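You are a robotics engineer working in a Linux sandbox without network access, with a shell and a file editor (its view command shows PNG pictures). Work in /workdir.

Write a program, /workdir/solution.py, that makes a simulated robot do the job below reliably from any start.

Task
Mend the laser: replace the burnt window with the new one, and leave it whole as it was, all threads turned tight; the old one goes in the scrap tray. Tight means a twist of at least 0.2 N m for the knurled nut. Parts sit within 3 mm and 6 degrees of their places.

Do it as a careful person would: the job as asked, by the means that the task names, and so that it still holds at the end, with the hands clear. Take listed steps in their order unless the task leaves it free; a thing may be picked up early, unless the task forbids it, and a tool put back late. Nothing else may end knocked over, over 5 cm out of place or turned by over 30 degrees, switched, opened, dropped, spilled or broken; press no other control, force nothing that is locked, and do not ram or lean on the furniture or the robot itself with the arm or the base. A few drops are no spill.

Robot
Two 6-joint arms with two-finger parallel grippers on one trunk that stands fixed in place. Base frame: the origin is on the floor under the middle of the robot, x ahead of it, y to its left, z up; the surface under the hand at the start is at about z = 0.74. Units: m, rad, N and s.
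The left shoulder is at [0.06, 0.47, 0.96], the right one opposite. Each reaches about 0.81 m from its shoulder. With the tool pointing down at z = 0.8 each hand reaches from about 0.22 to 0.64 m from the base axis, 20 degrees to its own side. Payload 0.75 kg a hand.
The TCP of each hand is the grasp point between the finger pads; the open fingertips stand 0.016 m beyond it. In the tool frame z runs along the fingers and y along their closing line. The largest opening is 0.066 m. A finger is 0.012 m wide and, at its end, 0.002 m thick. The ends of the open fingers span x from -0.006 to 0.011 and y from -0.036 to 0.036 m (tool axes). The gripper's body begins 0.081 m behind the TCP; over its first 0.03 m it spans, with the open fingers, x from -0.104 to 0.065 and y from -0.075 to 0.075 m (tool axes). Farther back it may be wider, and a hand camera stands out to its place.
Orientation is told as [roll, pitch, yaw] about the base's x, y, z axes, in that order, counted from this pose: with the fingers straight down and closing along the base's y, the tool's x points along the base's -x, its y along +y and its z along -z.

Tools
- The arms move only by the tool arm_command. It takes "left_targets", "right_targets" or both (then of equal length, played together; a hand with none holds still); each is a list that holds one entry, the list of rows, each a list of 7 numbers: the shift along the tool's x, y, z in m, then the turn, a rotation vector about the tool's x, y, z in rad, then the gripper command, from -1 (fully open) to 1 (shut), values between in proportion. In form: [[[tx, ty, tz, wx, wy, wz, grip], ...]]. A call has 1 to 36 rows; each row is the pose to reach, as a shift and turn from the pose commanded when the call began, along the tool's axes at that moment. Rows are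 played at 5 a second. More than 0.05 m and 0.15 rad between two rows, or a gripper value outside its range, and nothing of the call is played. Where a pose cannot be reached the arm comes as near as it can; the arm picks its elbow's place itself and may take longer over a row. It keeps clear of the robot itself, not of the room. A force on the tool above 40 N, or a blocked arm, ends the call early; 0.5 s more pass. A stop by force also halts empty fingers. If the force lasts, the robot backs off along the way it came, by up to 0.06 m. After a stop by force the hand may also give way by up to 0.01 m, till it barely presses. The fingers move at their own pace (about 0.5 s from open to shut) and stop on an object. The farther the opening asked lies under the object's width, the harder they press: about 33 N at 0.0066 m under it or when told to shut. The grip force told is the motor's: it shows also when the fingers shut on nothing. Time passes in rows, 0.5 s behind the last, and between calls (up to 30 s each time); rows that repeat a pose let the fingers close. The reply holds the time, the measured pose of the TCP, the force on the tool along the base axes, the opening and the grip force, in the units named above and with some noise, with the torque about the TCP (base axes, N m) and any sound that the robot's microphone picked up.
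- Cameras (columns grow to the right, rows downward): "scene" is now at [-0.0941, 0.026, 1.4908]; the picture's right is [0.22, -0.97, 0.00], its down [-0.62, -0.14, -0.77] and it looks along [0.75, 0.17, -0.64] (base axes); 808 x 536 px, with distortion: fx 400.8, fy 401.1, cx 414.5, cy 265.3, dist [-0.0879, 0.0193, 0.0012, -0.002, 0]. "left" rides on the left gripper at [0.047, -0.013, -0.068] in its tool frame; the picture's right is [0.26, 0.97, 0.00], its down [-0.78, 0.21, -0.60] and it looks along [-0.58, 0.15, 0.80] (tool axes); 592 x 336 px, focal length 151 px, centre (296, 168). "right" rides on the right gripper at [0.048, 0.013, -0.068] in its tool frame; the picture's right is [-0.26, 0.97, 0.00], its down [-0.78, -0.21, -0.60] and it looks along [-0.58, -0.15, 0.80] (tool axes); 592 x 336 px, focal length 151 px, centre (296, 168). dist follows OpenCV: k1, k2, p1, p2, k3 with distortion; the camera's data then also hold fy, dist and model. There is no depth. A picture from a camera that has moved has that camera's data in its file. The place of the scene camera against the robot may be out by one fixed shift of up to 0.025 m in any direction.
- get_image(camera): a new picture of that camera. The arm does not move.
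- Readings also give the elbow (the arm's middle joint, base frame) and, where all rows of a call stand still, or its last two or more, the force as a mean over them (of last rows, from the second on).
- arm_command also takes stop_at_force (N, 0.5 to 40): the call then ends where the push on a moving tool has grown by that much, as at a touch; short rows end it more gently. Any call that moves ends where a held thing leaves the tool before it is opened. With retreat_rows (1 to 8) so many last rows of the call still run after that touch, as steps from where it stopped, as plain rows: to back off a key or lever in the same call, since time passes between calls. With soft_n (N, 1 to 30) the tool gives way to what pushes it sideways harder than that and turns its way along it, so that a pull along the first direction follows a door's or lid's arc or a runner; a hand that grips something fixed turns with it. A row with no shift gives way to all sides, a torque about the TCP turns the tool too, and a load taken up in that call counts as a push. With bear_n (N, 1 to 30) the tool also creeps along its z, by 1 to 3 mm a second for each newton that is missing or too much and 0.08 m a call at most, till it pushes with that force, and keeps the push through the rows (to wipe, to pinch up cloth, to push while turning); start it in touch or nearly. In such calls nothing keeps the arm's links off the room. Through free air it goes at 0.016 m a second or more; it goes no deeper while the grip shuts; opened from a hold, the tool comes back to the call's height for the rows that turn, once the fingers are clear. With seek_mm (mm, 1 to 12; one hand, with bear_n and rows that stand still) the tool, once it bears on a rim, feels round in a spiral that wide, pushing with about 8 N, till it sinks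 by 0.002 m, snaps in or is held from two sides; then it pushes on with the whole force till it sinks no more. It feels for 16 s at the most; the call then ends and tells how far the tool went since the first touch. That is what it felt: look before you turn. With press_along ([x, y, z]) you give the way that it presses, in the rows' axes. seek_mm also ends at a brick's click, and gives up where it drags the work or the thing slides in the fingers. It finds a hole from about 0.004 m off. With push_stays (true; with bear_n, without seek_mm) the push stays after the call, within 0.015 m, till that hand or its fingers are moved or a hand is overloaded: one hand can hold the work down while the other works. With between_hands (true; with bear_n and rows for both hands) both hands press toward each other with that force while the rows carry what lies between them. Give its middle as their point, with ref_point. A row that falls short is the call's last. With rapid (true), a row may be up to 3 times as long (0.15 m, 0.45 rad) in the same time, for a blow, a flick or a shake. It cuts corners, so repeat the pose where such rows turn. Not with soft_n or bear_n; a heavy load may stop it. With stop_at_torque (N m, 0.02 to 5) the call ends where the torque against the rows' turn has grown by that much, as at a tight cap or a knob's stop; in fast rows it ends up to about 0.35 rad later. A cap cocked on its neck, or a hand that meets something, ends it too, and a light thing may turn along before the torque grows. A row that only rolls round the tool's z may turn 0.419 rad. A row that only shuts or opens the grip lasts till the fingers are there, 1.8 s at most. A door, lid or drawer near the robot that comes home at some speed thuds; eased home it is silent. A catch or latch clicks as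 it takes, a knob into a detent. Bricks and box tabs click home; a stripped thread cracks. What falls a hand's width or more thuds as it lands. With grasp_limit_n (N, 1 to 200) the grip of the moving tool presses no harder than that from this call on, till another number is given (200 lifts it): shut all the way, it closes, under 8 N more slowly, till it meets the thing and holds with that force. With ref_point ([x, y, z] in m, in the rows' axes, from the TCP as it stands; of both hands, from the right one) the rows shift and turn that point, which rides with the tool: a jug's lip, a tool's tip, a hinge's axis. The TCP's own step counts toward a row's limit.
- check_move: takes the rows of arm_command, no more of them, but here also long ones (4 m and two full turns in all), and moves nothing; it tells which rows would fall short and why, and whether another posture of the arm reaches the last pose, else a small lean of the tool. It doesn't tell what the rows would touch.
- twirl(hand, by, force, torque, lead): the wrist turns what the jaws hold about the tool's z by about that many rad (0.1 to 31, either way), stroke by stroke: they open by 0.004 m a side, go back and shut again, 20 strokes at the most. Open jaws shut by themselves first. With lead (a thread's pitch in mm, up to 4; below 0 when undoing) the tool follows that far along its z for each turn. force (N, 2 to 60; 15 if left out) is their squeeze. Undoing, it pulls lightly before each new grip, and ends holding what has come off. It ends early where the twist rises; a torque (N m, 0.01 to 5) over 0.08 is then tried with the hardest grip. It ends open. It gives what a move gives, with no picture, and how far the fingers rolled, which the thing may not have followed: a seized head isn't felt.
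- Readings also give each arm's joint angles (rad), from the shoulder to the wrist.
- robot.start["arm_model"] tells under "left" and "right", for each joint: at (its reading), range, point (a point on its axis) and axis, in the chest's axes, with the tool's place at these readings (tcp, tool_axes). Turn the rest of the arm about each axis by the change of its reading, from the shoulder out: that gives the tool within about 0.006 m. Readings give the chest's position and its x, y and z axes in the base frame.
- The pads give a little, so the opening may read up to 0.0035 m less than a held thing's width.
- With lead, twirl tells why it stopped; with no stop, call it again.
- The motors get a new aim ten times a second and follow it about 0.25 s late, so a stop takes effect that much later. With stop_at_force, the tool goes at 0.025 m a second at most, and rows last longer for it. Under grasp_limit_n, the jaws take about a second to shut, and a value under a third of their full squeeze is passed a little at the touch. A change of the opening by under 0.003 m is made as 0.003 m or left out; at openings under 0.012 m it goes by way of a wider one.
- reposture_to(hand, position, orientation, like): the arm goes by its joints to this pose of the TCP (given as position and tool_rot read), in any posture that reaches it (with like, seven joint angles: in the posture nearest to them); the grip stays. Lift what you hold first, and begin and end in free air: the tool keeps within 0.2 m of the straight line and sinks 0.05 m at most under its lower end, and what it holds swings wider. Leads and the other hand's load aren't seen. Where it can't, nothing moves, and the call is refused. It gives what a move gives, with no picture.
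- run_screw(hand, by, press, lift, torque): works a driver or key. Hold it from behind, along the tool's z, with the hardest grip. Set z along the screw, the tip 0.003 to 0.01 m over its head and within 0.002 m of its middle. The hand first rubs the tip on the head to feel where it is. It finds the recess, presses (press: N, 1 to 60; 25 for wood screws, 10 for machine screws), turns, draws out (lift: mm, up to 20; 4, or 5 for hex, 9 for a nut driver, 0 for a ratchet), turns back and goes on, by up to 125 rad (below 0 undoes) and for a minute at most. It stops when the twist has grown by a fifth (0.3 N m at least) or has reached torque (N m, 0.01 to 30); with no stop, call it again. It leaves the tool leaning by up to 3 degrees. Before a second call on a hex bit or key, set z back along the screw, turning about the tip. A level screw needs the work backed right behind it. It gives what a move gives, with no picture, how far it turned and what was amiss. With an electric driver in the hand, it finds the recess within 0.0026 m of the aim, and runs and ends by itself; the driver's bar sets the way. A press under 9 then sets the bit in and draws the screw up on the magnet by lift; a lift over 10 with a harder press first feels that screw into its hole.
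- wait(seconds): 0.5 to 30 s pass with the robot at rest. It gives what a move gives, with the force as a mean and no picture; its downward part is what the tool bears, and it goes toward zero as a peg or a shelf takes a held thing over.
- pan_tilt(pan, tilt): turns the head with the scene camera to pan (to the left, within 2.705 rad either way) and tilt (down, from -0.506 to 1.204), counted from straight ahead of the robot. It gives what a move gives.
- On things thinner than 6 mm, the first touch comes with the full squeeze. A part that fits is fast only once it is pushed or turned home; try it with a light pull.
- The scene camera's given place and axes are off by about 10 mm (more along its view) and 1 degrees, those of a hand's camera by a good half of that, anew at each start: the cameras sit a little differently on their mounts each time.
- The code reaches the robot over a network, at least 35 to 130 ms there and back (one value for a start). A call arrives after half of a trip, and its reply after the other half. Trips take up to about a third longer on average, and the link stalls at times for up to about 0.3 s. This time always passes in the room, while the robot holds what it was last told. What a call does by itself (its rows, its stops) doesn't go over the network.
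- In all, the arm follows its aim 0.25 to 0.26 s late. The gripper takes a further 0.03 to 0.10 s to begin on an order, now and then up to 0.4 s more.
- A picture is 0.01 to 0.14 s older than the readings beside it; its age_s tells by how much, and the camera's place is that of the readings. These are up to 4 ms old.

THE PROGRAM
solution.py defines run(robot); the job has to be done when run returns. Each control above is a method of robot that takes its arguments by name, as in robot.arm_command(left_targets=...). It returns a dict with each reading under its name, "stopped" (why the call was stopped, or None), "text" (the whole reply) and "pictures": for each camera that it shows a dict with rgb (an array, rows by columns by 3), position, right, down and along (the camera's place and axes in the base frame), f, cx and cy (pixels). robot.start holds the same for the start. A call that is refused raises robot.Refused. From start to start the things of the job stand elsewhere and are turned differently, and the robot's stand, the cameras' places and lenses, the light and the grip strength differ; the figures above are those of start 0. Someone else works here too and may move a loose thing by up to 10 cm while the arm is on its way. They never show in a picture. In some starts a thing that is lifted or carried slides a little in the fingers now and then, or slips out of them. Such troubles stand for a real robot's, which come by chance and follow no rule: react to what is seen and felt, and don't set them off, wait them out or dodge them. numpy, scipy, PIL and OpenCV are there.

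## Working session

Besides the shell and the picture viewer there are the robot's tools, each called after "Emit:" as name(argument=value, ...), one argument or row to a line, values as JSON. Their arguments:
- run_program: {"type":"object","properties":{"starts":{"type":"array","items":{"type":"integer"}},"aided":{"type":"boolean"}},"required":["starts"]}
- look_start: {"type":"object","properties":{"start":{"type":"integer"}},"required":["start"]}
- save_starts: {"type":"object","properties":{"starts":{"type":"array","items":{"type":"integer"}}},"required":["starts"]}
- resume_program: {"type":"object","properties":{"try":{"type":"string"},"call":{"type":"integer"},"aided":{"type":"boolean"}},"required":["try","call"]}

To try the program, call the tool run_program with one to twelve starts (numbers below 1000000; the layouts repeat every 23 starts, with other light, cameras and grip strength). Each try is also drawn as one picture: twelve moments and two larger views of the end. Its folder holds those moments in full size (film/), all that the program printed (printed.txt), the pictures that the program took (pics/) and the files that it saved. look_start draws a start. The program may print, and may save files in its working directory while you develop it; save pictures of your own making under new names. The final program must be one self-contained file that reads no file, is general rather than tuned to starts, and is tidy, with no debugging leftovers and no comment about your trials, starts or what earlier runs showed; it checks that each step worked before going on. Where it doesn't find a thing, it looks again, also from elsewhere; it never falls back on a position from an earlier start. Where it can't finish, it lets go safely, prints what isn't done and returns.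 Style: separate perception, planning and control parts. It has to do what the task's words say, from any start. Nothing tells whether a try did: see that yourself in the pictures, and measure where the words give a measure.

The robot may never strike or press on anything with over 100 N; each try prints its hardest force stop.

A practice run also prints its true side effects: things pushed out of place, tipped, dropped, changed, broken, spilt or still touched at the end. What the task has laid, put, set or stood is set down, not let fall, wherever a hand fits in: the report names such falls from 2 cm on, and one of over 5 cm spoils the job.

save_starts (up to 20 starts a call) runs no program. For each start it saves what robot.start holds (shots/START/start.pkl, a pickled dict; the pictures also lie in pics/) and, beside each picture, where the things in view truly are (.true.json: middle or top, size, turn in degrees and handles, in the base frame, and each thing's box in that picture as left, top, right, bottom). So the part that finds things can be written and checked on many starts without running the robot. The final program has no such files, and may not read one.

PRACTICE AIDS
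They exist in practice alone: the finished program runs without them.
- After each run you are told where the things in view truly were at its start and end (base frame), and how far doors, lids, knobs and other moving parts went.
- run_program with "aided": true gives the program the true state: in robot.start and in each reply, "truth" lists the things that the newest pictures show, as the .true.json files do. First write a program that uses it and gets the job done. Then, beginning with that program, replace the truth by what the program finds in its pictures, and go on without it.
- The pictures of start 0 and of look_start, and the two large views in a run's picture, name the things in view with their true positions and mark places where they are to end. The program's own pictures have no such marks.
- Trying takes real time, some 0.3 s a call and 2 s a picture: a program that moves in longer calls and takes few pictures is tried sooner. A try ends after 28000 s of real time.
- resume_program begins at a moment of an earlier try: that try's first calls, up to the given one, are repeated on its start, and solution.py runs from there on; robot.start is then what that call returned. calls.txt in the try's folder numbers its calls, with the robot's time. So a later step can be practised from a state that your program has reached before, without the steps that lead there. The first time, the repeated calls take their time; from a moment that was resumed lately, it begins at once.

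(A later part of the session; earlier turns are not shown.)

```bash
cd /workdir; ls dev dev/src runs | tail -80; wc -l dev/src/*
```

```text
dev/src:
a_geom.py
b_model.py
c_view.py
d_survey.py
e_chain.py
e_plan.py
f_arm.py
g_hand.py
h_job.py

runs:
002_start1
004_start0
005_start0
006_start0
006_start1
006_start12
006_start2
006_start3
006_start7
007_start0
007_start7
008_start0
009_start0
010_start0
011_start0
012_start0
013_start0
014_start0
015_start0
016_start0
016_start30
016_start41
016_start7
017_start7
018_start0
019_start0
020_start0
021_start0
022_start0
022_start7
023_start0
024_start0
025_start0
026_start0
027_start0
028_start0
029_start0
030_start0
031_start0
032_start0
033_start46
033_start47
033_start48
033_start49
033_start50
033_start51
033_start52
033_start53
033_start54
033_start55
033_start56
033_start57
034_start58
034_start59
034_start60
034_start61
034_start62
034_start63
034_start64
034_start65
034_start66
034_start67
034_start68
035_start0
036_start0
036_start5
037_start0
037_start5
  207 dev/src/a_geom.py
  110 dev/src/b_model.py
  211 dev/src/c_view.py
  161 dev/src/d_survey.py
  133 dev/src/e_chain.py
  164 dev/src/e_plan.py
  195 dev/src/f_arm.py
  399 dev/src/g_hand.py
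  222 dev/src/h_job.py
 1802 total
```

```bash
cd /workdir; cat dev/src/a_geom.py dev/src/b_model.py dev/src/c_view.py
```

```text
"""Replaces the burnt window of the laser.

The nuts, the nozzle and the air jet block come off and are parked on the
table, the burnt window goes into the scrap tray, and the laser is put together
again on the new window. The file holds, in this order: geometry, the shapes of
the things, perception, planning, control and the job itself.
"""

import itertools
from collections import namedtuple

import cv2
import numpy as np
from scipy.spatial import ConvexHull
from scipy.spatial.transform import Rotation

MM = 0.001
DEG = np.pi / 180
UP = np.array([0.0, 0.0, 1.0])
TOOL_DOWN = np.diag([-1.0, 1.0, -1.0])
HALF_TURN = np.diag([-1.0, -1.0, 1.0, 1.0])


class Trouble(Exception):
    """A step did not work out."""


class Slipped(Trouble):
    """The held thing has left the fingers."""


# ======================================================================
# Geometry
# ======================================================================

def turn(vector):
    return Rotation.from_rotvec(vector).as_matrix()


def turn_of(matrix):
    return Rotation.from_matrix(matrix).as_rotvec()


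def pose(place=(0, 0, 0), axes=np.eye(3)):
    out = np.eye(4)
    out[:3, :3], out[:3, 3] = axes, place
    return out


def level_pose(place, yaw=0.0):
    return pose(place, turn(UP * yaw))


def inverse(T):
    return pose(-T[:3, :3].T @ T[:3, 3], T[:3, :3].T)


def carry(T, points):
    return np.asarray(points, float) @ T[:3, :3].T + T[:3, 3]


def shifted(T, by):
    return pose(T[:3, 3] + by, T[:3, :3])


def gap(T, goal):
    """The shift and the turn that lead from one pose to another."""
    return goal[:3, 3] - T[:3, 3], turn_of(goal[:3, :3] @ T[:3, :3].T)


def nearest_turn(matrix):
    u, _, v = np.linalg.svd(matrix)
    return u @ v


def yaw_of(T):
    return np.arctan2(T[1, 0], T[0, 0])


def tilt_of(T):
    return np.arccos(np.clip(T[2, 2], -1, 1))


def unit(vector):
    return np.asarray(vector, float) / max(np.linalg.norm(vector), 1e-12)


def wrap(angle, period=2 * np.pi):
    return (angle + period / 2) % period - period / 2


def ramp(value, start, end):
    return np.clip((value - start) / (end - start), 0, 1)


def grid(*axes):
    return np.array(list(itertools.product(*axes)), float)


def apart(T, other):
    """The level distance between two poses."""
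    return np.linalg.norm(T[:2, 3] - other[:2, 3])


def line_marks(start, end, count):
    """Points along a straight edge, with their tangents."""
    start, end = np.array(start, float), np.array(end, float)
    share = (np.arange(count) + 0.5) / count
    return start + share[:, None] * (end - start), np.tile(unit(end - start), (count, 1))


def ring_marks(centre, radius, count):
    """Points around a level circle, with their tangents."""
    angle = (np.arange(count) + 0.5) * 2 * np.pi / count
    cos, sin = np.cos(angle), np.sin(angle)
    return np.array(centre) + radius * np.c_[cos, sin, 0 * cos], np.c_[-sin, cos, 0 * cos]


class Hull:
    """A convex solid that hides what lies behind it; margin swells it."""

    def __init__(self, corners, margin):
        self.corners = corners
        self.planes = np.unique(ConvexHull(corners).equations.round(7), axis=0)
        self.planes[:, 3] -= margin

    def marks(self, eye):
        return []

    def swollen(self, margin):
        return Hull(self.corners, margin)

    def clearance(self, points):
        return (points @ self.planes[:, :3].T + self.planes[:, 3]).max(axis=1).min()

    def hides(self, eye, points):
        rate = (points - eye) @ self.planes[:, :3].T
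        rate = np.where(abs(rate) < 1e-12, 1e-12, rate)
        cut = -(self.planes[:, :3] @ eye + self.planes[:, 3]) / rate
        enter = np.where(rate < 0, cut, 0).max(axis=1)
        leave = np.where(rate > 0, cut, 1).min(axis=1)
        return np.maximum(enter, 0) < np.minimum(leave, 1)


class Box(Hull):
    """A box about the z axis, with so many marks on its x, y and z edges."""

    def __init__(self, half_x, half_y, low, high, counts=(12, 26, 3)):
        corners = grid((-half_x, half_x), (-half_y, half_y), (low, high))
        super().__init__(corners, -0.3 * MM)
        self.edges = [line_marks(corners[i], corners[i + bit], count)
                      for bit, count in zip((4, 2, 1), counts) for i in range(8)
                      if count and not i & bit]

    def marks(self, eye):
        return self.edges


class Cone:
    """An upright cylinder or cut cone."""

    def __init__(self, centre, low, high, radius, top_radius=None, counts=(28, 6)):
        self.centre, self.low, self.high = np.array(centre, float), low, high
        self.radius, self.top_radius = radius, top_radius or radius
        self.slope = (self.top_radius - radius) / (high - low)
        self.counts = counts

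    def marks(self, eye):
        out = [ring_marks((*self.centre, self.low), self.radius, self.counts[0]),
               ring_marks((*self.centre, self.high), self.top_radius, self.counts[0])]
        away = eye[:2] - self.centre
        cos = (self.radius + self.slope * (eye[2] - self.low)) / max(np.linalg.norm(away), 1e-6)
        if abs(cos) < 1:
            for angle in np.arctan2(away[1], away[0]) + np.arccos(cos) * np.array([-1, 1]):
                way = np.array([np.cos(angle), np.sin(angle)])
                out.append(line_marks((*self.centre + self.radius * way, self.low),
                                      (*self.centre + self.top_radius * way, self.high),
                                      self.counts[1]))
        return out

    def hides(self, eye, points):
        skin = 0.3 * MM
        ray = points - eye
        rise = np.where(abs(ray[:, 2]) < 1e-9, 1e-9, ray[:, 2])
        ends = np.sort(np.clip((np.array([[self.low + skin], [self.high - skin]]) - eye[2]) / rise, 0, 1), 0)
        radius = self.radius - skin + self.slope * (eye[2] - self.low)
        away = eye[:2] - self.centre
        a = (ray[:, :2] ** 2).sum(axis=1) - (self.slope * rise) ** 2
        b = ray[:, :2] @ away - radius * self.slope * rise
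        at = np.vstack([ends, np.clip(-b / np.maximum(a, 1e-12), *ends)])
        inside = (a * at ** 2 + 2 * b * at + away @ away - radius ** 2).min(axis=0) < 0
        return inside & (ends[1] > ends[0])


class Drawing:
    """Edges on a surface: holes, labels."""

    def __init__(self, *edges):
        self.edges = list(edges)

    def marks(self, eye):
        return self.edges

    def hides(self, eye, points):
        return np.zeros(len(points), bool)


# ======================================================================
# What the things look like. Each has its origin in the middle of its
# underside, z up and y along its length.
# ======================================================================

TABLE_Z = 0.74
STUD_Y, STUD_TOP = 48 * MM, 126 * MM
THREAD_START = 121 * MM
BODY_TOP, LASER_TOP = 80 * MM, 147 * MM
PLATE_X, PLATE_Y = 22 * MM, 60 * MM
NUT_NECK, NUT_HEIGHT, NUT_RADIUS = 13 * MM, 25.6 * MM, 12.7 * MM
BASE_HALF = (49.2 * MM, 84.2 * MM)
TRAY_FLOOR = 4 * MM


def plate_shape(thickness, *extras):
    holes = [ring_marks((0, y, thickness), 4 * MM, 10) for y in (-STUD_Y, STUD_Y)]
    return [Box(PLATE_X, PLATE_Y, 0, thickness), Drawing(*holes), *extras]


def body_shape():
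    label = np.array([(-25.5, -43.4, 43.4), (-25.5, 43.4, 43.4), (-25.5, 43.4, 69.8), (-25.5, -43.4, 69.8)]) * MM
    shape = [Box(*BASE_HALF, 0, 9.6 * MM, (24, 36, 0)),
             Box(25.4 * MM, 60.3 * MM, 9.6 * MM, BODY_TOP, (12, 26, 12)),
             Box(35.3 * MM, 44.4 * MM, 9.6 * MM, 35.6 * MM, (14, 14, 3)),
             Drawing(*[line_marks(label[i - 1], label[i], (5, 20)[i % 2]) for i in range(4)])]
    shape += [Cone((x * 38.2 * MM, y * 75 * MM), 9.6 * MM, 14.8 * MM, 4.2 * MM, counts=(8, 1))
              for x in (-1, 1) for y in (-1, 1)]
    for y in (-STUD_Y, STUD_Y):
        shape += [Cone((0, y), BODY_TOP, STUD_TOP - 1.5 * MM, 3 * MM, counts=(6, 10)),
                  Cone((0, y), STUD_TOP - 1.5 * MM, STUD_TOP, 3 * MM, 1.8 * MM, counts=(6, 1))]
    return shape


BODY = body_shape()
BODY_BULK = BODY[:3] + [Box(4 * MM, STUD_Y + 4 * MM, BODY_TOP, STUD_TOP)]


# How well colours match; they come as redness, blueness and brightness against the table.
def red(colours):
    return ramp(colours[..., 0] + colours[..., 1], 0.4, 0.7) * ramp(colours[..., 0], 0.3, 0.5)


def copper(colours):
    return ramp(colours[..., 0], 0.1, 0.25) * ramp(colours[..., 1], -0.03, -0.15)


def blue(colours):
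    return ramp(colours[..., 1] - colours[..., 0], 0.45, 0.8)


def grey(colours):
    return ramp(colours[..., 1] - colours[..., 0], 0.08, 0.17) * (1 - blue(colours)) * ramp(colours[..., 2], -1.4, -0.9)


def bare(colours):
    return (abs(colours[..., 0]) < 0.09) & (abs(colours[..., 1]) < 0.09)


# half: half the outline; level: the height at which its colour is looked for; width: what the
# fingers read on it; tips: how far over its underside the fingertips hold it.
Kind = namedtuple("Kind", "shape colour half height level mass width tips")
NUT = Kind([Cone((0, 0), 0, NUT_NECK, 6.7 * MM, counts=(12, 4)),
            Cone((0, 0), NUT_NECK, NUT_HEIGHT, NUT_RADIUS, counts=(36, 6))],
           grey, (NUT_RADIUS, NUT_RADIUS), NUT_HEIGHT, 19 * MM, 0.05, 24.3 * MM, 12 * MM)
NOZZLE = Kind(plate_shape(7.2 * MM, Cone((0, 0), 7.2 * MM, 35.2 * MM, 16 * MM, 6.7 * MM)),
              copper, (PLATE_X, PLATE_Y), 35.2 * MM, 5 * MM, 0.5, 43.5 * MM, 2.5 * MM)
BLOCK = Kind(plate_shape(14.8 * MM), grey, (PLATE_X, PLATE_Y), 14.8 * MM, 8 * MM, 0.25, 43.5 * MM, 4.5 * MM)
WINDOW = Kind(plate_shape(13 * MM, Drawing(ring_marks((0, 0, 13 * MM), 14.5 * MM, 16))),
              blue, (PLATE_X, PLATE_Y), 13 * MM, 7 * MM, 0.2, 43.5 * MM, 5 * MM)
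TRAY = Kind([Box(57 * MM, 87 * MM, 0, 30 * MM, (20, 30, 0))], red, (57 * MM, 87 * MM), 30 * MM, 15 * MM, 0, 0, 0)
TRAY_WALLS = [Hull(grid(xs, ys, (0, 30)) * MM, 0) for side in (-1, 1) for xs, ys in
              (((50 * side, 57 * side), (-87, 87)), ((-57, 57), (80 * side, 87 * side)))]

# A finger in the tool frame, y counted outward from its pad: the two corners
# of its end, then points on its far edge and on its back.
FINGER = np.array([(8.3, 0.5, 16.5), (-1.3, 0.1, 15.3), (-25.6, 6.7, -51.8), (18.7, 25.8, -37.9)]) * MM
FINGER_BLADE = np.vstack([FINGER, np.array([(18.7, 2, -37.9), (-25.6, 30, -51.8)]) * MM])
FINGER_ROOT = np.array([(x, y, z) for y in (3, 31) for x, z in
                        ((16, -30), (25, -36), (25, -50), (5, -85), (-30, -85), (-27, -52))]) * MM
FINGERTIP = np.array([3.5, 0, 16]) * MM
# The near face of the gripper's body: its rail, and the bracket that crosses it.
PALM = np.vstack([grid(np.linspace(-28, 28, 7), np.linspace(-75, 75, 19), [-81]),
                  grid(np.linspace(-104, 65, 22), np.linspace(-28, 28, 7), [-81])]) * MM


def finger_shape(opening):
    return [Hull((part + (0, opening / 2, 0)) * (1, side, 1), 1.2 * MM)
            for part in (FINGER_BLADE, FINGER_ROOT) for side in (-1, 1)]


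def finger_points(opening):
    """Points spread over both fingers."""
    pairs = np.array([pair for part in (FINGER_BLADE, FINGER_ROOT) for pair in itertools.combinations(part, 2)])
    points = np.vstack([pairs[:, 0] + share * (pairs[:, 1] - pairs[:, 0]) for share in np.linspace(0, 1, 6)])
    return np.vstack([(points + (0, opening / 2, 0)) * (1, side, 1) for side in (-1, 1)])


def finger_marks(opening):
    """Marks on the fingers' outline; the tangents run with the dark side on one hand."""
    edges = []
    for side in (-1, 1):
        corner = (FINGER + (0, opening / 2, 0)) * (1, side, 1)
        for i, j, count, begin, end in ((0, 1, 5, 0.2, 0.8), (1, 2, 24, 0.04, 0.9), (3, 0, 16, 0.3, 0.95)):
            run = corner[j] - corner[i]
            points, tangents = line_marks(corner[i] + begin * run, corner[i] + end * run, count)
            edges.append((points, tangents * side))
    return [np.vstack(part) for part in zip(*edges)]


# ======================================================================
# Perception: fitting shapes to the edges in a picture
# ======================================================================

def camera_pose(picture):
    return pose(picture["position"], nearest_turn(np.array([picture["right"], picture["down"], picture["along"]]).T))


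class View:
    """One picture, the pose of its camera and the things known to block its sight."""

    def __init__(self, picture, camera, screens=()):
        self.rgb = np.asarray(picture["rgb"])
        self.camera, self.screens = camera, list(screens)
        self.focal = np.array([picture["f"], picture.get("fy", picture["f"])], float)
        self.centre = np.array([picture["cx"], picture["cy"]]) - 0.5
        self.warp = np.array(picture.get("dist", np.zeros(5)), float)
        self.size = np.array(self.rgb.shape[1::-1])
        level = max(np.percentile(self.rgb[::4, ::4].mean(axis=2), 80), 30.0)
        self.tone = cv2.GaussianBlur(np.sqrt(self.rgb.astype(np.float32) * np.float32(0.6 / level) + 0.01), (0, 0), 0.6)
        self._ridges = None

    def correct(self, motion):
        """Moves the camera, and the screens that ride with it."""
        self.camera = motion @ self.camera
        self.screens = [(shape, motion @ T) for shape, T in self.screens]

    def pixels(self, points):
        """Where points of the camera frame show."""
        flat = points[..., :2] / np.maximum(points[..., 2:], 1e-4)
        if self.warp.any():
            k1, k2, p1, p2, k3 = self.warp
            x, y = np.clip(flat[..., 0], -3, 3), np.clip(flat[..., 1], -3, 3)
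            r2 = x * x + y * y
            swell = 1 + r2 * (k1 + r2 * (k2 + r2 * k3))
            flat = np.stack([x * swell + 2 * p1 * x * y + p2 * (r2 + 2 * x * x),
                             y * swell + p1 * (r2 + 2 * y * y) + 2 * p2 * x * y], -1)
        return flat * self.focal + self.centre

    def project(self, points):
        return self.pixels(carry(inverse(self.camera), points))

    def normals(self, points, tangents):
        run = self.pixels(points + 1e-5 * tangents) - self.pixels(points)
        run /= np.linalg.norm(run, axis=-1, keepdims=True) + 1e-15
        return np.stack([-run[..., 1], run[..., 0]], -1)

    def shows(self, points, screens=()):
        """Which points are in the picture and behind nothing."""
        eye = self.camera[:3, 3]
        local = carry(inverse(self.camera), points)
        at = self.pixels(local)
        clear = (local[:, 2] > 0.01) & (at > 3).all(axis=1) & (at < self.size - 4).all(axis=1)
        for shape, T in self.screens + list(screens):
            back = inverse(T)
            for solid in shape:
                clear[clear] = ~solid.hides(carry(back, eye), carry(back, points[clear]))
        return clear

    def marks(self, things):
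        """The edge points of (shape, pose) pairs that can be seen, with their tangents."""
        points, tangents = [], []
        for shape, T in things:
            eye = carry(inverse(T), self.camera[:3, 3])
            for edge in (edge for solid in shape for edge in solid.marks(eye)):
                points.append(carry(T, edge[0]))
                tangents.append(edge[1] @ T[:3, :3].T)
        points, tangents = np.vstack(points), np.vstack(tangents)
        clear = self.shows(points, things)
        return points[clear], tangents[clear]

    def edges_across(self, at, normals, reach, rising=False):
        """Offsets and strengths of the edges along each normal; rising keeps dark-to-light ones."""
        steps = np.arange(-reach - 0.5, reach + 0.6, 0.5)
        along = np.c_[-normals[:, 1], normals[:, 0]]
        profile = 0
        for side in (-1, 0, 1):
            grid = (at[:, None] + steps[:, None] * normals[:, None] + side * along[:, None]).astype(np.float32)
            profile = profile + cv2.remap(self.tone, grid[..., 0], grid[..., 1], cv2.INTER_LINEAR,
                                          borderMode=cv2.BORDER_REPLICATE)
        slope = (profile[:, 2:] - profile[:, :-2]) / 3
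        slope = slope.mean(axis=2) if rising else np.linalg.norm(slope, axis=2)
        before, peak, after = slope[:, :-2], slope[:, 1:-1], slope[:, 2:]
        found = (peak > before) & (peak >= after) & (peak > 0.015)
        offset = steps[2:-2] + 0.25 * (before - after) / np.minimum(before - 2 * peak + after, -1e-9)
        return np.where(found, offset, 1e3), np.where(found, np.minimum(peak / 0.06, 1), 0)

    def ridges(self):
        """Blurred edge strength for eight directions of the normal."""
        if self._ridges is None:
            dx, dy = (cv2.Sobel(self.tone, cv2.CV_32F, *order, scale=1 / 8) for order in ((1, 0), (0, 1)))
            xx, xy, yy = (dx * dx).sum(axis=2), (dx * dy).sum(axis=2), (dy * dy).sum(axis=2)
            strength = np.clip((np.sqrt(xx + yy) - 0.012) / 0.04, 0, 1)
            angle = np.arctan2(2 * xy, xx - yy) / 2
            self._ridges = np.array([cv2.GaussianBlur(strength * np.cos(angle - k * np.pi / 8) ** 16, (0, 0), 2.0)
                                     for k in range(8)])
        return self._ridges


class Fit:
    """Slides a rigid group of things until its edges lie on those of a view.

    The group turns about and shifts along the axes of pivot; doubt holds the
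    standard deviations of those three turns and three shifts. Afterwards
    motion is the correction found, score the share of marks that met an edge
    and count the number of marks in sight.
    """

    NOISE_PX = 2.0

    def __init__(self, view, things, pivot, doubt, tries=4):
        self.view, self.things, self.pivot = view, things, pivot
        self.doubt = np.array(doubt, float)
        self.motion, self.score, self.count = np.eye(4), 0.0, 0
        self.spread = self.doubt
        trials = [self._refine(start, (2.5, 1.8, 1.2)) for start in self._starts(tries)]
        trials = [trial for trial in trials if trial]
        best = trials and self._refine(max(trials, key=self._merit)[0], (1.2, 0.9, 0.8))
        if best:
            self.change, self.score, self.count, self.spread = best
            self.motion = self._motion(self.change)

    def _motion(self, change):
        return self.pivot @ pose(change[3:], turn(change[:3])) @ inverse(self.pivot)

    def _merit(self, trial):
        return trial[1] - 0.004 * ((trial[0] / self.doubt) ** 2).sum()

    def _marks(self, change):
        motion = self._motion(change)
        return self.view.marks([(shape, motion @ T) for shape, T in self.things])

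    def _starts(self, tries):
        """The prior guess, and the best distinct ones of many guesses around it."""
        starts = [np.zeros(6)]
        points, tangents = self._marks(starts[0])
        if tries < 2 or len(points) < 12:
            return starts
        view, dice = self.view, np.random.default_rng(1)
        few = dice.permutation(len(points))[:160]
        to_camera = inverse(view.camera)
        normals = view.normals(carry(to_camera, points[few]), tangents[few] @ to_camera[:3, :3].T)
        layer = np.round(np.arctan2(normals[:, 1], normals[:, 0]) * 8 / np.pi).astype(int) % 8
        local = carry(inverse(self.pivot), points[few])
        guesses = dice.normal(size=(400 * tries, 6)) * self.doubt * 1.2
        for narrowing in (0.35, 0.15, 0):
            moved = local @ turn(guesses[:, :3]).transpose(0, 2, 1) + guesses[:, None, 3:]
            at = view.pixels(carry(to_camera @ self.pivot, moved))
            cell = np.clip(np.round(at), 0, view.size - 1).astype(int)
            merit = view.ridges()[layer, cell[..., 1], cell[..., 0]].mean(axis=1)
            order = np.argsort(0.001 * ((guesses / self.doubt) ** 2).sum(axis=1) - merit)
            if narrowing:
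                kept = guesses[order[:10 * tries]]
                spawn = np.repeat(kept, 20, axis=0)
                guesses = np.vstack([kept, spawn + dice.normal(size=spawn.shape) * self.doubt * narrowing])
        chosen = []
        for i in order[:40 * tries]:
            if len(chosen) < tries and all(np.linalg.norm(at[i] - at[j], axis=1).mean() > 2.5 for j in chosen):
                chosen.append(i)
        return starts + list(guesses[chosen])

    def _edges(self, at, normals, reach):
        return self.view.edges_across(at, normals, reach)

    def _refine(self, change, widths):
        view, to_camera = self.view, inverse(self.view.camera)
        axes = to_camera[:3, :3] @ self.pivot[:3, :3]
        prior = np.diag(self.doubt ** -2.0)
        for width in widths:
            points, tangents = self._marks(change)
            if len(points) < 12:
                return None
            points = carry(to_camera, points)
            normals = view.normals(points, tangents @ to_camera[:3, :3].T)
            offset, strength = self._edges(view.pixels(points), normals, np.ceil(2.5 * width + 1))
            depth = points[:, 2:]
            pull = view.focal[0] / depth * np.c_[normals, -(normals * points[:, :2]).sum(axis=1)[:, None] / depth]
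            lever = points - carry(to_camera @ self.pivot, change[3:])
            slopes = np.c_[np.cross(lever, pull) @ axes, pull @ axes]
            step = np.zeros(6)
            for _ in range(4):
                miss = offset - (slopes @ step)[:, None]
                vote = strength * np.exp(-0.5 * (miss / width) ** 2)
                total = vote.sum(axis=1)
                weighted = slopes.T * (total / (total + 0.2) / self.NOISE_PX ** 2)
                stiffness = weighted @ slopes + prior
                mean_miss = (vote * miss).sum(axis=1) / (total + 1e-9)
                step += np.linalg.solve(stiffness, weighted @ mean_miss - prior @ (change + step))
            change = change + step
        return change, vote.max(axis=1).mean(), len(points), np.sqrt(np.diag(np.linalg.inv(stiffness)))


class FingerFit(Fit):
    """Fits the outline of the dark fingers, with the tool frame as the world."""

    NOISE_PX = 1.0

    def __init__(self, view, opening, doubt):
        self.outline = finger_marks(opening)
        super().__init__(view, [], view.camera, doubt, tries=6)

    def _marks(self, change):
        motion = self._motion(change)
        points, tangents = carry(motion, self.outline[0]), self.outline[1] @ motion[:3, :3].T
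        clear = self.view.shows(points)
        return points[clear], tangents[clear]

    def _edges(self, at, normals, reach):
        return self.view.edges_across(at, normals, reach, rising=True)
```

```bash
cd /workdir; cat dev/src/d_survey.py dev/src/e_chain.py dev/src/e_plan.py
```

```text
# ======================================================================
# Perception: finding things by their colour, and the cameras on the hands
# ======================================================================

class Overview:
    """A view laid out on a level grid, its colours taken relative to the table's."""

    STEP = 3 * MM
    CORNER = np.array([0.15, -0.6])
    CELLS = np.stack(np.meshgrid(np.arange(190), np.arange(420), indexing="ij"), -1) * STEP + CORNER
    RIM = 11 * MM

    def __init__(self, view):
        self.view = view
        self.logs = np.log(cv2.GaussianBlur(view.rgb.astype(np.float32), (0, 0), 0.6) + 8)
        self.table = np.zeros(3, np.float32)
        colours, seen = self.layer(0)
        lit = seen & (abs(self.CELLS - (0.42, 0)) < (0.2, 0.5)).all(axis=2) & (colours[..., 2] > np.log(45))
        if lit.any():
            self.table = np.median(colours[lit], axis=0)

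    def sample(self, points):
        """Redness, blueness and brightness at rows of points, and which are in sight."""
        at = self.view.project(points).astype(np.float32)
        r, g, b = cv2.split(cv2.remap(self.logs, at[..., 0], at[..., 1], cv2.INTER_LINEAR))
        seen = self.view.shows(points.reshape(-1, 3)).reshape(r.shape)
        return np.dstack([r - g, b - g, (r + g + b) / 3]) - self.table, seen

    def layer(self, height):
        return self.sample(np.dstack([self.CELLS, np.full(self.CELLS.shape[:2], TABLE_Z + height)]))

    def bare_table(self):
        """Which cells show nothing but the table."""
        colours, seen = self.layer(0)
        return seen & bare(cv2.blur(colours, (3, 3)))

    def patch(self, T, half, height):
        """The colours seen on a level patch of a thing."""
        points = grid(np.linspace(-half[0], half[0], 9), np.linspace(-half[1], half[1], 15), [height])
        colours, seen = self.sample(carry(T, points)[None])
        return colours[seen]

    def shows(self, kind, T):
        """Whether the colour of that kind shows at a pose."""
        colours = self.patch(T, np.array(kind.half) * 0.75, kind.height if kind is NUT else 2 * kind.level)
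        return len(colours) > 10 and kind.colour(colours).mean() > 0.4

    def is_clear(self, T):
        """Whether the glass of a window is pale, not sooty."""
        colours = self.patch(T, (6 * MM, 6 * MM), WINDOW.height)
        return len(colours) > 10 and np.median(colours[:, 2]) > -0.35

    def search(self, kind, height=0.0, count=4):
        """The poses at which a patch of that kind's colour and outline stands out, the best first."""
        colours, seen = self.layer(height + kind.level)
        match, seen = (kind.colour(colours) * seen).astype(np.float32), seen.astype(np.float32)
        spill = min(kind.level, kind.height - kind.level)
        reach = int(np.hypot(*np.add(kind.half, spill + self.RIM)) / self.STEP)
        around = np.stack(np.mgrid[-reach:reach + 1, -reach:reach + 1], -1) * self.STEP
        yaws = [0.0] if kind is NUT else np.arange(-90, 90, 5) * DEG
        merits = []
        for yaw in yaws:
            local = around @ turn(UP * yaw)[:2, :2]
            beyond = np.linalg.norm(local, axis=2) - NUT_RADIUS if kind is NUT else (abs(local) - kind.half).max(axis=2)
            inner = ramp(beyond, self.STEP / 2, -self.STEP / 2)
            rim = ramp(beyond, 0, 2 * spill) * (beyond < spill + self.RIM)
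            means = []
            for mask, least in ((inner, 0.6), (rim, 0.5)):
                mask = (mask / mask.sum()).astype(np.float32)
                means.append(cv2.filter2D(match, -1, mask) / np.maximum(cv2.filter2D(seen, -1, mask), least))
            merits.append(means[0] - 1.5 * means[1])
        merit, best_yaw = np.max(merits, axis=0), np.argmax(merits, axis=0)
        found = []
        while len(found) < count and merit.max() > 0.4:
            cell = np.unravel_index(merit.argmax(), merit.shape)
            found.append(level_pose((*self.CELLS[cell], TABLE_Z + height), yaws[best_yaw[cell]]))
            merit[np.linalg.norm(self.CELLS - self.CELLS[cell], axis=2) < kind.half[1] + self.RIM] = 0
        return found


def fit_thing(view, shape, T, doubt, tries=4):
    """The pose of a thing that is expected at T, or None if it does not show there."""
    fit = Fit(view, [(shape, T)], T, doubt, tries)
    return fit.motion @ T if fit.score > 0.55 and fit.count >= 20 else None


def find_part(view, part, others):
    """Searches a whole view for a loose part; others are the solids known to be elsewhere."""
    view.screens += [([solid.swollen(5 * MM) for solid in shape], T) for shape, T in others]
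    overview, kind = Overview(view), part.kind
    guesses = overview.search(kind)
    if part.pose is not None:
        guesses.sort(key=lambda guess: apart(guess, part.pose))
    for guess in guesses:
        if kind is not NUT and part.pose is not None and guess[:3, 0] @ part.pose[:3, 0] < 0:
            guess = guess @ HALF_TURN
        found = fit_thing(view, kind.shape, guess, [0.01, 0.01, 0.001 if kind is NUT else 0.08, 6 * MM, 6 * MM, 2 * MM])
        if found is not None and (kind is not WINDOW or overview.is_clear(found) == part.clean):
            return level_pose((*found[:2, 3], TABLE_Z), yaw_of(found))
    return None


class Scout:
    """The scene camera, set right by the laser."""

    def __init__(self, robot):
        self.robot, self.error = robot, np.eye(4)

    def view(self):
        picture = self.robot.get_image(camera="scene")["pictures"]["scene"]
        return View(picture, self.error @ camera_pose(picture))

    def find_laser(self, things, seat):
        """The pose of the whole laser, given in its own frame with the seat of its nozzle."""
        for pan in (0.0, 0.3, -0.3):
            self.robot.pan_tilt(pan=pan, tilt=0.82)
            view = self.view()
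            for guess in Overview(view).search(NOZZLE, seat[2, 3]):
                guess = guess @ inverse(seat)
                fit = Fit(view, [(shape, guess @ T) for shape, T in things], guess,
                          [0.01, 0.01, 0.06, 10 * MM, 7 * MM, 10 * MM], 6)
                if fit.score > 0.58:
                    seen = fit.motion @ guess
                    laser = level_pose((*seen[:2, 3], TABLE_Z), yaw_of(seen))
                    self.error = laser @ inverse(seen) @ self.error
                    return laser
        raise Trouble("the laser is not in sight")


class Eye:
    """The camera on a hand. Its fingers tell how it is mounted, the laser where the hand truly is."""

    def __init__(self, robot, arm):
        self.robot, self.arm, self.mount = robot, arm, None

    def _picture(self):
        return self.robot.get_image(camera=self.arm.side)["pictures"][self.arm.side]

    def calibrate(self):
        picture = self._picture()
        view = View(picture, inverse(self.arm.reading) @ camera_pose(picture))
        fit = FingerFit(view, self.arm.opening, [0.006] * 3 + [4 * MM, 4 * MM, 10 * MM])
        if fit.score > 0.75:
            self.mount = inverse(fit.motion) @ view.camera
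        return self.mount is not None

    def view(self):
        tool = self.arm.tool
        return View(self._picture(), tool @ self.mount, [(finger_shape(max(self.arm.opening, 0)), tool)])

    def sight(self, view, things, angle, distance, tries=3):
        """Corrects the arm's pose by things whose places are known; tells whether they showed."""
        tool = self.arm.tool
        fit = Fit(view, things, pose(tool[:3, 3]), [angle] * 3 + [distance] * 3, tries)
        if fit.score < 0.55 or fit.count < 25:
            return False
        self.arm.believe(inverse(fit.motion) @ tool)
        view.correct(inverse(fit.motion))
        return True


# ======================================================================
# Planning: what an arm can reach
# ======================================================================

BASE, SHOULDER, ELBOW, ROLL = 0, 1, 2, 5
HAND_LENGTH = 0.1997
FULL_OPENING = 66 * MM


def hand_pose(place, yaw, lean=(0, 0, 0)):
    return pose(place, turn(lean) @ turn(UP * yaw) @ TOOL_DOWN)


def heading(T):
    """Splits a tool's orientation into its yaw and its lean."""
    axis = np.cross(UP, -T[:3, 2])
    lean = unit(axis) * np.arctan2(np.linalg.norm(axis), -T[2, 2])
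    return yaw_of(turn(-lean) @ T[:3, :3] @ TOOL_DOWN), lean


def wrist_of(T):
    return T[:3, 3] - HAND_LENGTH * T[:3, 2]


def shares(steps):
    """How much of a move of so many steps is done after each row, easing in and out."""
    speeds = np.ones(int(steps) + 1)
    if steps > 2:
        speeds = np.r_[0.25, 0.5, 0.75, speeds[2:], 0.65, 0.3]
    return np.cumsum(speeds) / speeds.sum()


class Chain:
    """The six turning joints of one arm, as the robot describes them."""

    JOINTS = [0, 1, 3, 4, 5, 6]
    REACH = 0.603

    def __init__(self, start, side):
        model = start["arm_model"][side]
        chest = pose(start["chest position"], np.array(start["chest axes"]).T)
        self.rest = np.array(model["at"])[self.JOINTS]
        self.range = np.array(model["range"])[self.JOINTS]
        self.points = carry(chest, np.array(model["point"])[self.JOINTS])
        self.axes = np.array([unit(chest[:3, :3] @ model["axis"][j]) for j in self.JOINTS])
        self.home = chest @ pose(model["tcp"], nearest_turn(np.array(model["tool_axes"]).T))
        self.shoulder, self.sign = self.points[SHOULDER], 1 if side == "left" else -1

    def tool(self, angles):
        """The tool's pose, and how it shifts and turns with each joint."""
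        T, axes, points = np.eye(4), [], []
        for axis, point, spin in zip(self.axes, self.points, turn(self.axes * (angles - self.rest)[:, None])):
            axes.append(T[:3, :3] @ axis)
            points.append(carry(T, point))
            T = T @ pose(point - spin @ point, spin)
        T = T @ self.home
        return T, np.vstack([np.cross(axes, T[:3, 3] - np.array(points)).T, np.array(axes).T])

    def solve(self, goal, angles):
        """The joint angles for a pose, in the posture of the given ones."""
        for _ in range(40):
            T, rates = self.tool(angles)
            miss = np.concatenate(gap(T, goal))
            if abs(miss).max() < 1e-5:
                break
            step = np.linalg.solve(rates.T @ rates + 1e-6 * np.eye(6), rates.T @ miss)
            angles = angles + step / max(1, abs(step).max() / 0.25)
            angles[ELBOW] = max(angles[ELBOW], 0.3)
        return angles

    def with_shoulder(self, angles, shoulder):
        """The same place of the tool from another shoulder angle, at the cost of a slight tilt."""
        rates = self.tool(angles)[1] * np.array([1, 1, 1, 0.02, 0.02, 0.02])[:, None]
        change = shoulder - angles[SHOULDER]
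        others = np.linalg.lstsq(np.delete(rates, SHOULDER, axis=1), -rates[:, SHOULDER] * change, rcond=None)[0]
        return angles + np.insert(others, SHOULDER, change)

    def arc(self, angles, shoulder, elbow):
        """Poses along a turn of shoulder and elbow, with the hand's orientation kept."""
        start = self.tool(angles)[0]
        change = np.array([0, shoulder, elbow, 0, 0, 0])
        return [shifted(start, wrist_of(self.tool(angles + share * change)[0]) - wrist_of(start))
                for share in shares(max(abs(shoulder) / 0.035, abs(elbow) / 0.07))]

    def tuck(self, T, by):
        """Poses that swing the hand toward the shoulder about the wrist."""
        axis = unit(np.cross(UP, wrist_of(T) - self.shoulder))
        about = pose(wrist_of(T))
        return [about @ pose(axes=turn(axis * by * share)) @ inverse(about) @ T for share in shares(by / 0.1)]

    def radius(self, T):
        return np.linalg.norm((T[:3, 3] - self.shoulder)[:2])

    def stretch(self, T):
        return np.linalg.norm(wrist_of(T) - self.shoulder)

    def bearing(self, T):
        away = wrist_of(T) - self.shoulder
        return np.arctan2(-self.sign * away[1], away[0])

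    def roll(self, T):
        return wrap(self.bearing(T) + self.sign * heading(T)[0])

    def within_reach(self, T, stretch=REACH):
        """Leans a pose about its TCP until the wrist can be there."""
        for _ in range(6):
            excess = self.stretch(T) - stretch
            if excess < 1e-5:
                break
            axis = np.cross(T[:3, 2], unit(wrist_of(T) - self.shoulder))
            T = pose(T[:3, 3], turn(axis * excess / HAND_LENGTH / max(axis @ axis, 0.2)) @ T[:3, :3])
        return T

    def reaches(self, T, stretch=0.59):
        """Whether a pose leaves every joint some room."""
        if not 0.2 < self.stretch(T) < stretch or abs(self.roll(T)) > 2.85:
            return False
        angles = self.solve(T, np.array([self.bearing(T), 0.6, 1.2, 0.0, 1.3, self.roll(T)]))
        room = np.minimum(angles - self.range[:, 0], self.range[:, 1] - angles)
        return bool((room > (0.1, 0.04, 0.1, 0.1, 0.1, 0.12)).all())

    def path(self, start, goal, pace):
        """Poses along the straight way, turning as the roll joint allows."""
        (yaw0, lean0), (yaw1, lean1) = heading(start), heading(goal)
        swing = wrap(yaw1 - yaw0)
        needed = self.sign * (self.roll(goal) - self.roll(start) - self.bearing(goal) + self.bearing(start))
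        swing += 2 * np.pi * np.round((needed - swing) / (2 * np.pi))
        shift = goal[:3, 3] - start[:3, 3]
        steps = max(np.linalg.norm(shift) / pace, abs(swing) / 0.125, np.linalg.norm(lean1 - lean0) / 0.1)
        return [hand_pose(start[:3, 3] + s * shift, yaw0 + s * swing, lean0 + s * (lean1 - lean0))
                for s in shares(steps)]


# ======================================================================
# Planning: what lies where, how to grip it and where to put it
# ======================================================================

# The tool's pose as seen from the middle of the pads' hold on a nut.
FROM_PADS = pose((0, 0, -9 * MM))
NUT_PADS = NUT.tips + FINGERTIP[2] + FROM_PADS[2, 3]


def plate_grip(kind, way, lean=0.25, cant=0.0, along=0.0):
    """The tool's pose on a plate, gripped across; way +1 leans the wrist toward the plate's +y."""
    return hand_pose((0, along, kind.tips), way * np.pi / 2, (-way * lean, cant, 0)) @ pose(-FINGERTIP)


def nut_grip(yaw, lean=0.0):
    return level_pose((0, 0, NUT_PADS), yaw) @ hand_pose((0, 0, 0), 0, (0, lean, 0)) @ FROM_PADS


def stroke_pose(arm, place, way):
    """The tool's pose on a nut whose underside is at place, ready for a half turn; way +1 is clockwise.

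    Where the arm cannot hold the hand upright, it leans about the pads.
    """
    pads = place + UP * NUT_PADS
    yaw = way * np.pi / 2 - arm.chain.sign * arm.chain.bearing(hand_pose(pads, 0))
    T = hand_pose(pads, yaw) @ FROM_PADS
    for _ in range(3):
        T = pose(pads, arm.as_true(arm.chain.within_reach(arm.as_read(T), 0.597))[:3, :3]) @ FROM_PADS
    return T


def opening_for(kind):
    """How far the fingers open to come down around a part."""
    return kind.width + 20 * MM


class Part:
    """A loose thing: pose is where it was last seen, seated whether it is on the studs."""

    def __init__(self, name, kind, seat=(0, 0, 0), seated=False, clean=False):
        self.name, self.kind, self.seat, self.seated, self.clean = name, kind, pose(seat), seated, clean
        self.pose, self.half_turns = None, 0
        self.half = np.add(kind.half, (0, 11 * MM if kind is BLOCK else 0))
        self.bulk = TRAY_WALLS if kind is TRAY else [Box(*self.half, 0, kind.height)]


class Bench:
    """What is known of the things on the table."""

    NEAREST, WIDEST = 0.295, 0.545
    CLEARANCE = 5 * MM

    def __init__(self):
        self.tray = Part("scrap tray", TRAY)
        self.new = Part("new window", WINDOW, (0, 0, BODY_TOP), clean=True)
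        self.burnt = Part("burnt window", WINDOW, (0, 0, BODY_TOP), seated=True)
        self.block = Part("air jet block", BLOCK, (0, 0, 93 * MM), seated=True)
        self.nozzle = Part("nozzle", NOZZLE, (0, 0, 107.8 * MM), seated=True)
        self.nuts = [Part("left nut", NUT, (0, STUD_Y, 115 * MM), seated=True),
                     Part("right nut", NUT, (0, -STUD_Y, 115 * MM), seated=True)]
        self.parts = [self.tray, self.new, self.burnt, self.block, self.nozzle, *self.nuts]
        self.bare = None
        self.place_laser(np.eye(4))

    def place_laser(self, laser):
        self.laser = laser
        for part in self.parts:
            if part.seated:
                part.pose = self.seat(part)

    def seat(self, part):
        return self.laser @ part.seat

    def seat_for(self, part, grip, arm):
        """The seat of a plate, turned end for end if the wrist would else lie on the far side."""
        return min((self.seat(part), self.seat(part) @ HALF_TURN), key=lambda P: arm.chain.stretch(P @ grip))

    @property
    def top(self):
        return TABLE_Z + (LASER_TOP if self.nozzle.seated else STUD_TOP)

    def _others(self, *parts):
        return [part for part in self.parts if part.pose is not None and part not in parts]

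    def laser_things(self, *without):
        return [(BODY, self.laser)] + [(p.kind.shape, p.pose) for p in self._others(*without) if p.seated]

    def solids(self, *without):
        return [(BODY_BULK, self.laser)] + [(p.bulk, p.pose) for p in self._others(*without)]

    def in_tray(self, part):
        return part.pose is not None and all(abs(carry(inverse(self.tray.pose), part.pose[:3, 3])[:2]) < (0.04, 0.06))

    def hand_fits(self, arm, T, part):
        """Whether the open hand can be at T, touching nothing but the part."""
        fingers, palm = carry(T, finger_points(opening_for(part.kind))), carry(T, PALM)
        if palm[:, 2].min() < TABLE_Z + 0.025 or fingers[:, 2].min() < TABLE_Z or abs(palm[:, 1]).max() > self.WIDEST:
            return False
        if not arm.reaches(T, stretch=0.588):
            return False
        points = np.vstack([fingers, palm])
        return all(solid.clearance(carry(inverse(P), points)) > self.CLEARANCE
                   for shape, P in self.solids(part) for solid in shape)

    def grips(self, arm, part, P):
        """The tool's possible poses in the frame of a part that lies at P, the easiest first."""
        if part.kind is NUT:
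            easy = arm.chain.sign * np.pi / 2 - yaw_of(P)
            options = [(abs(swing) + 20 * abs(lean), nut_grip(easy + swing, lean))
                       for swing in np.arange(-3, 3.1, 0.5) for lean in (0, 0.2, -0.2, 0.4, -0.4)]
        else:
            easy = arm.chain.sign * np.sign(P[1, 1])
            options = [(abs(lean - 0.25) + 5 * abs(cant) + 12 * abs(along) + 0.2 * (way != easy),
                        plate_grip(part.kind, way, lean, cant, along))
                       for way in (1, -1) for lean in (0.25, 0.1, 0.4, 0.55, 0, -0.15, -0.3, -0.45)
                       for cant in (0, 0.1, -0.1) for along in (0, 0.018, -0.018, 0.034, -0.034)
                       if not along or part.kind is not NOZZLE]
        options.sort(key=lambda option: option[0])
        return (grip for _, grip in options if self.hand_fits(arm, P @ grip, part))

    @staticmethod
    def suits_laser(part, grip):
        """Whether a part that is held so can be put on the studs."""
        if part.kind is NUT:
            return tilt_of(grip @ pose(axes=TOOL_DOWN)) < 0.1
        lean = (grip[:3, :3].T @ -UP)[:2]
        return -0.45 < lean[0] < -0.15 and abs(lean[1]) < 0.08 and abs(grip[1, 3]) < 0.018

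    def _room(self, part, reserved):
        """For each cell of an Overview, how far the bare table reaches around it."""
        free = self.bare.copy()
        for half, T in [(BASE_HALF, self.laser)] + [(p.half, p.pose) for p in self._others(part)] + reserved:
            free &= (abs((Overview.CELLS - T[:2, 3]) @ T[:2, :2]) > half).any(axis=2)
        return cv2.distanceTransform(free.astype(np.uint8), cv2.DIST_L2, 5) * Overview.STEP

    def spots(self, arm, part, grip, reserved, shared=False):
        """Poses on the bare table at which an arm can put a part down, the best first.

        Shared ones lie between the arms. The others keep to the arm's own side,
        to leave the middle free.
        """
        room = self._room(part, reserved)
        places = grid(np.arange(self.NEAREST, self.laser[0, 3] + 0.02, 0.01), np.arange(-0.45, 0.455, 0.01))
        own, other = (np.linalg.norm(places * (1, side) - arm.chain.shoulder[:2], axis=1) for side in (1, -1))
        cost = 4 * np.maximum(own - 0.5, 0) + 4 * np.maximum(0.32 - own, 0)
        if shared:
            cost += 3 * np.maximum(other - 0.5, 0)
        else:
            cost += np.maximum(0.66 - other, 0) + 0.3 * np.linalg.norm(places - self.laser[:2, 3], axis=1)
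        outline = grid(np.linspace(-1, 1, 3), np.linspace(-1, 1, 7)) * part.half
        easy = arm.chain.sign * np.pi / 2 - heading(grip)[0]
        options = []
        for swing in np.arange(-3, 5) * np.pi / 4:
            covered = places[:, None] + outline @ turn(UP * (easy + swing))[:2, :2].T
            least = room[tuple(np.round((covered - Overview.CORNER) / Overview.STEP).astype(int).T)].min(axis=0)
            total = cost + 0.12 * abs(swing) - 5 * np.minimum(least, 0.036)
            usable = (least > 0.022) & (own < (0.53 if part.kind is NOZZLE else 0.62))
            options += [(total[i], i, easy + swing) for i in np.flatnonzero(usable)]
        for _, i, yaw in sorted(options)[:600]:
            spot = level_pose((*places[i], TABLE_Z), yaw)
            if self.hand_fits(arm, spot @ grip, part):
                yield spot
```

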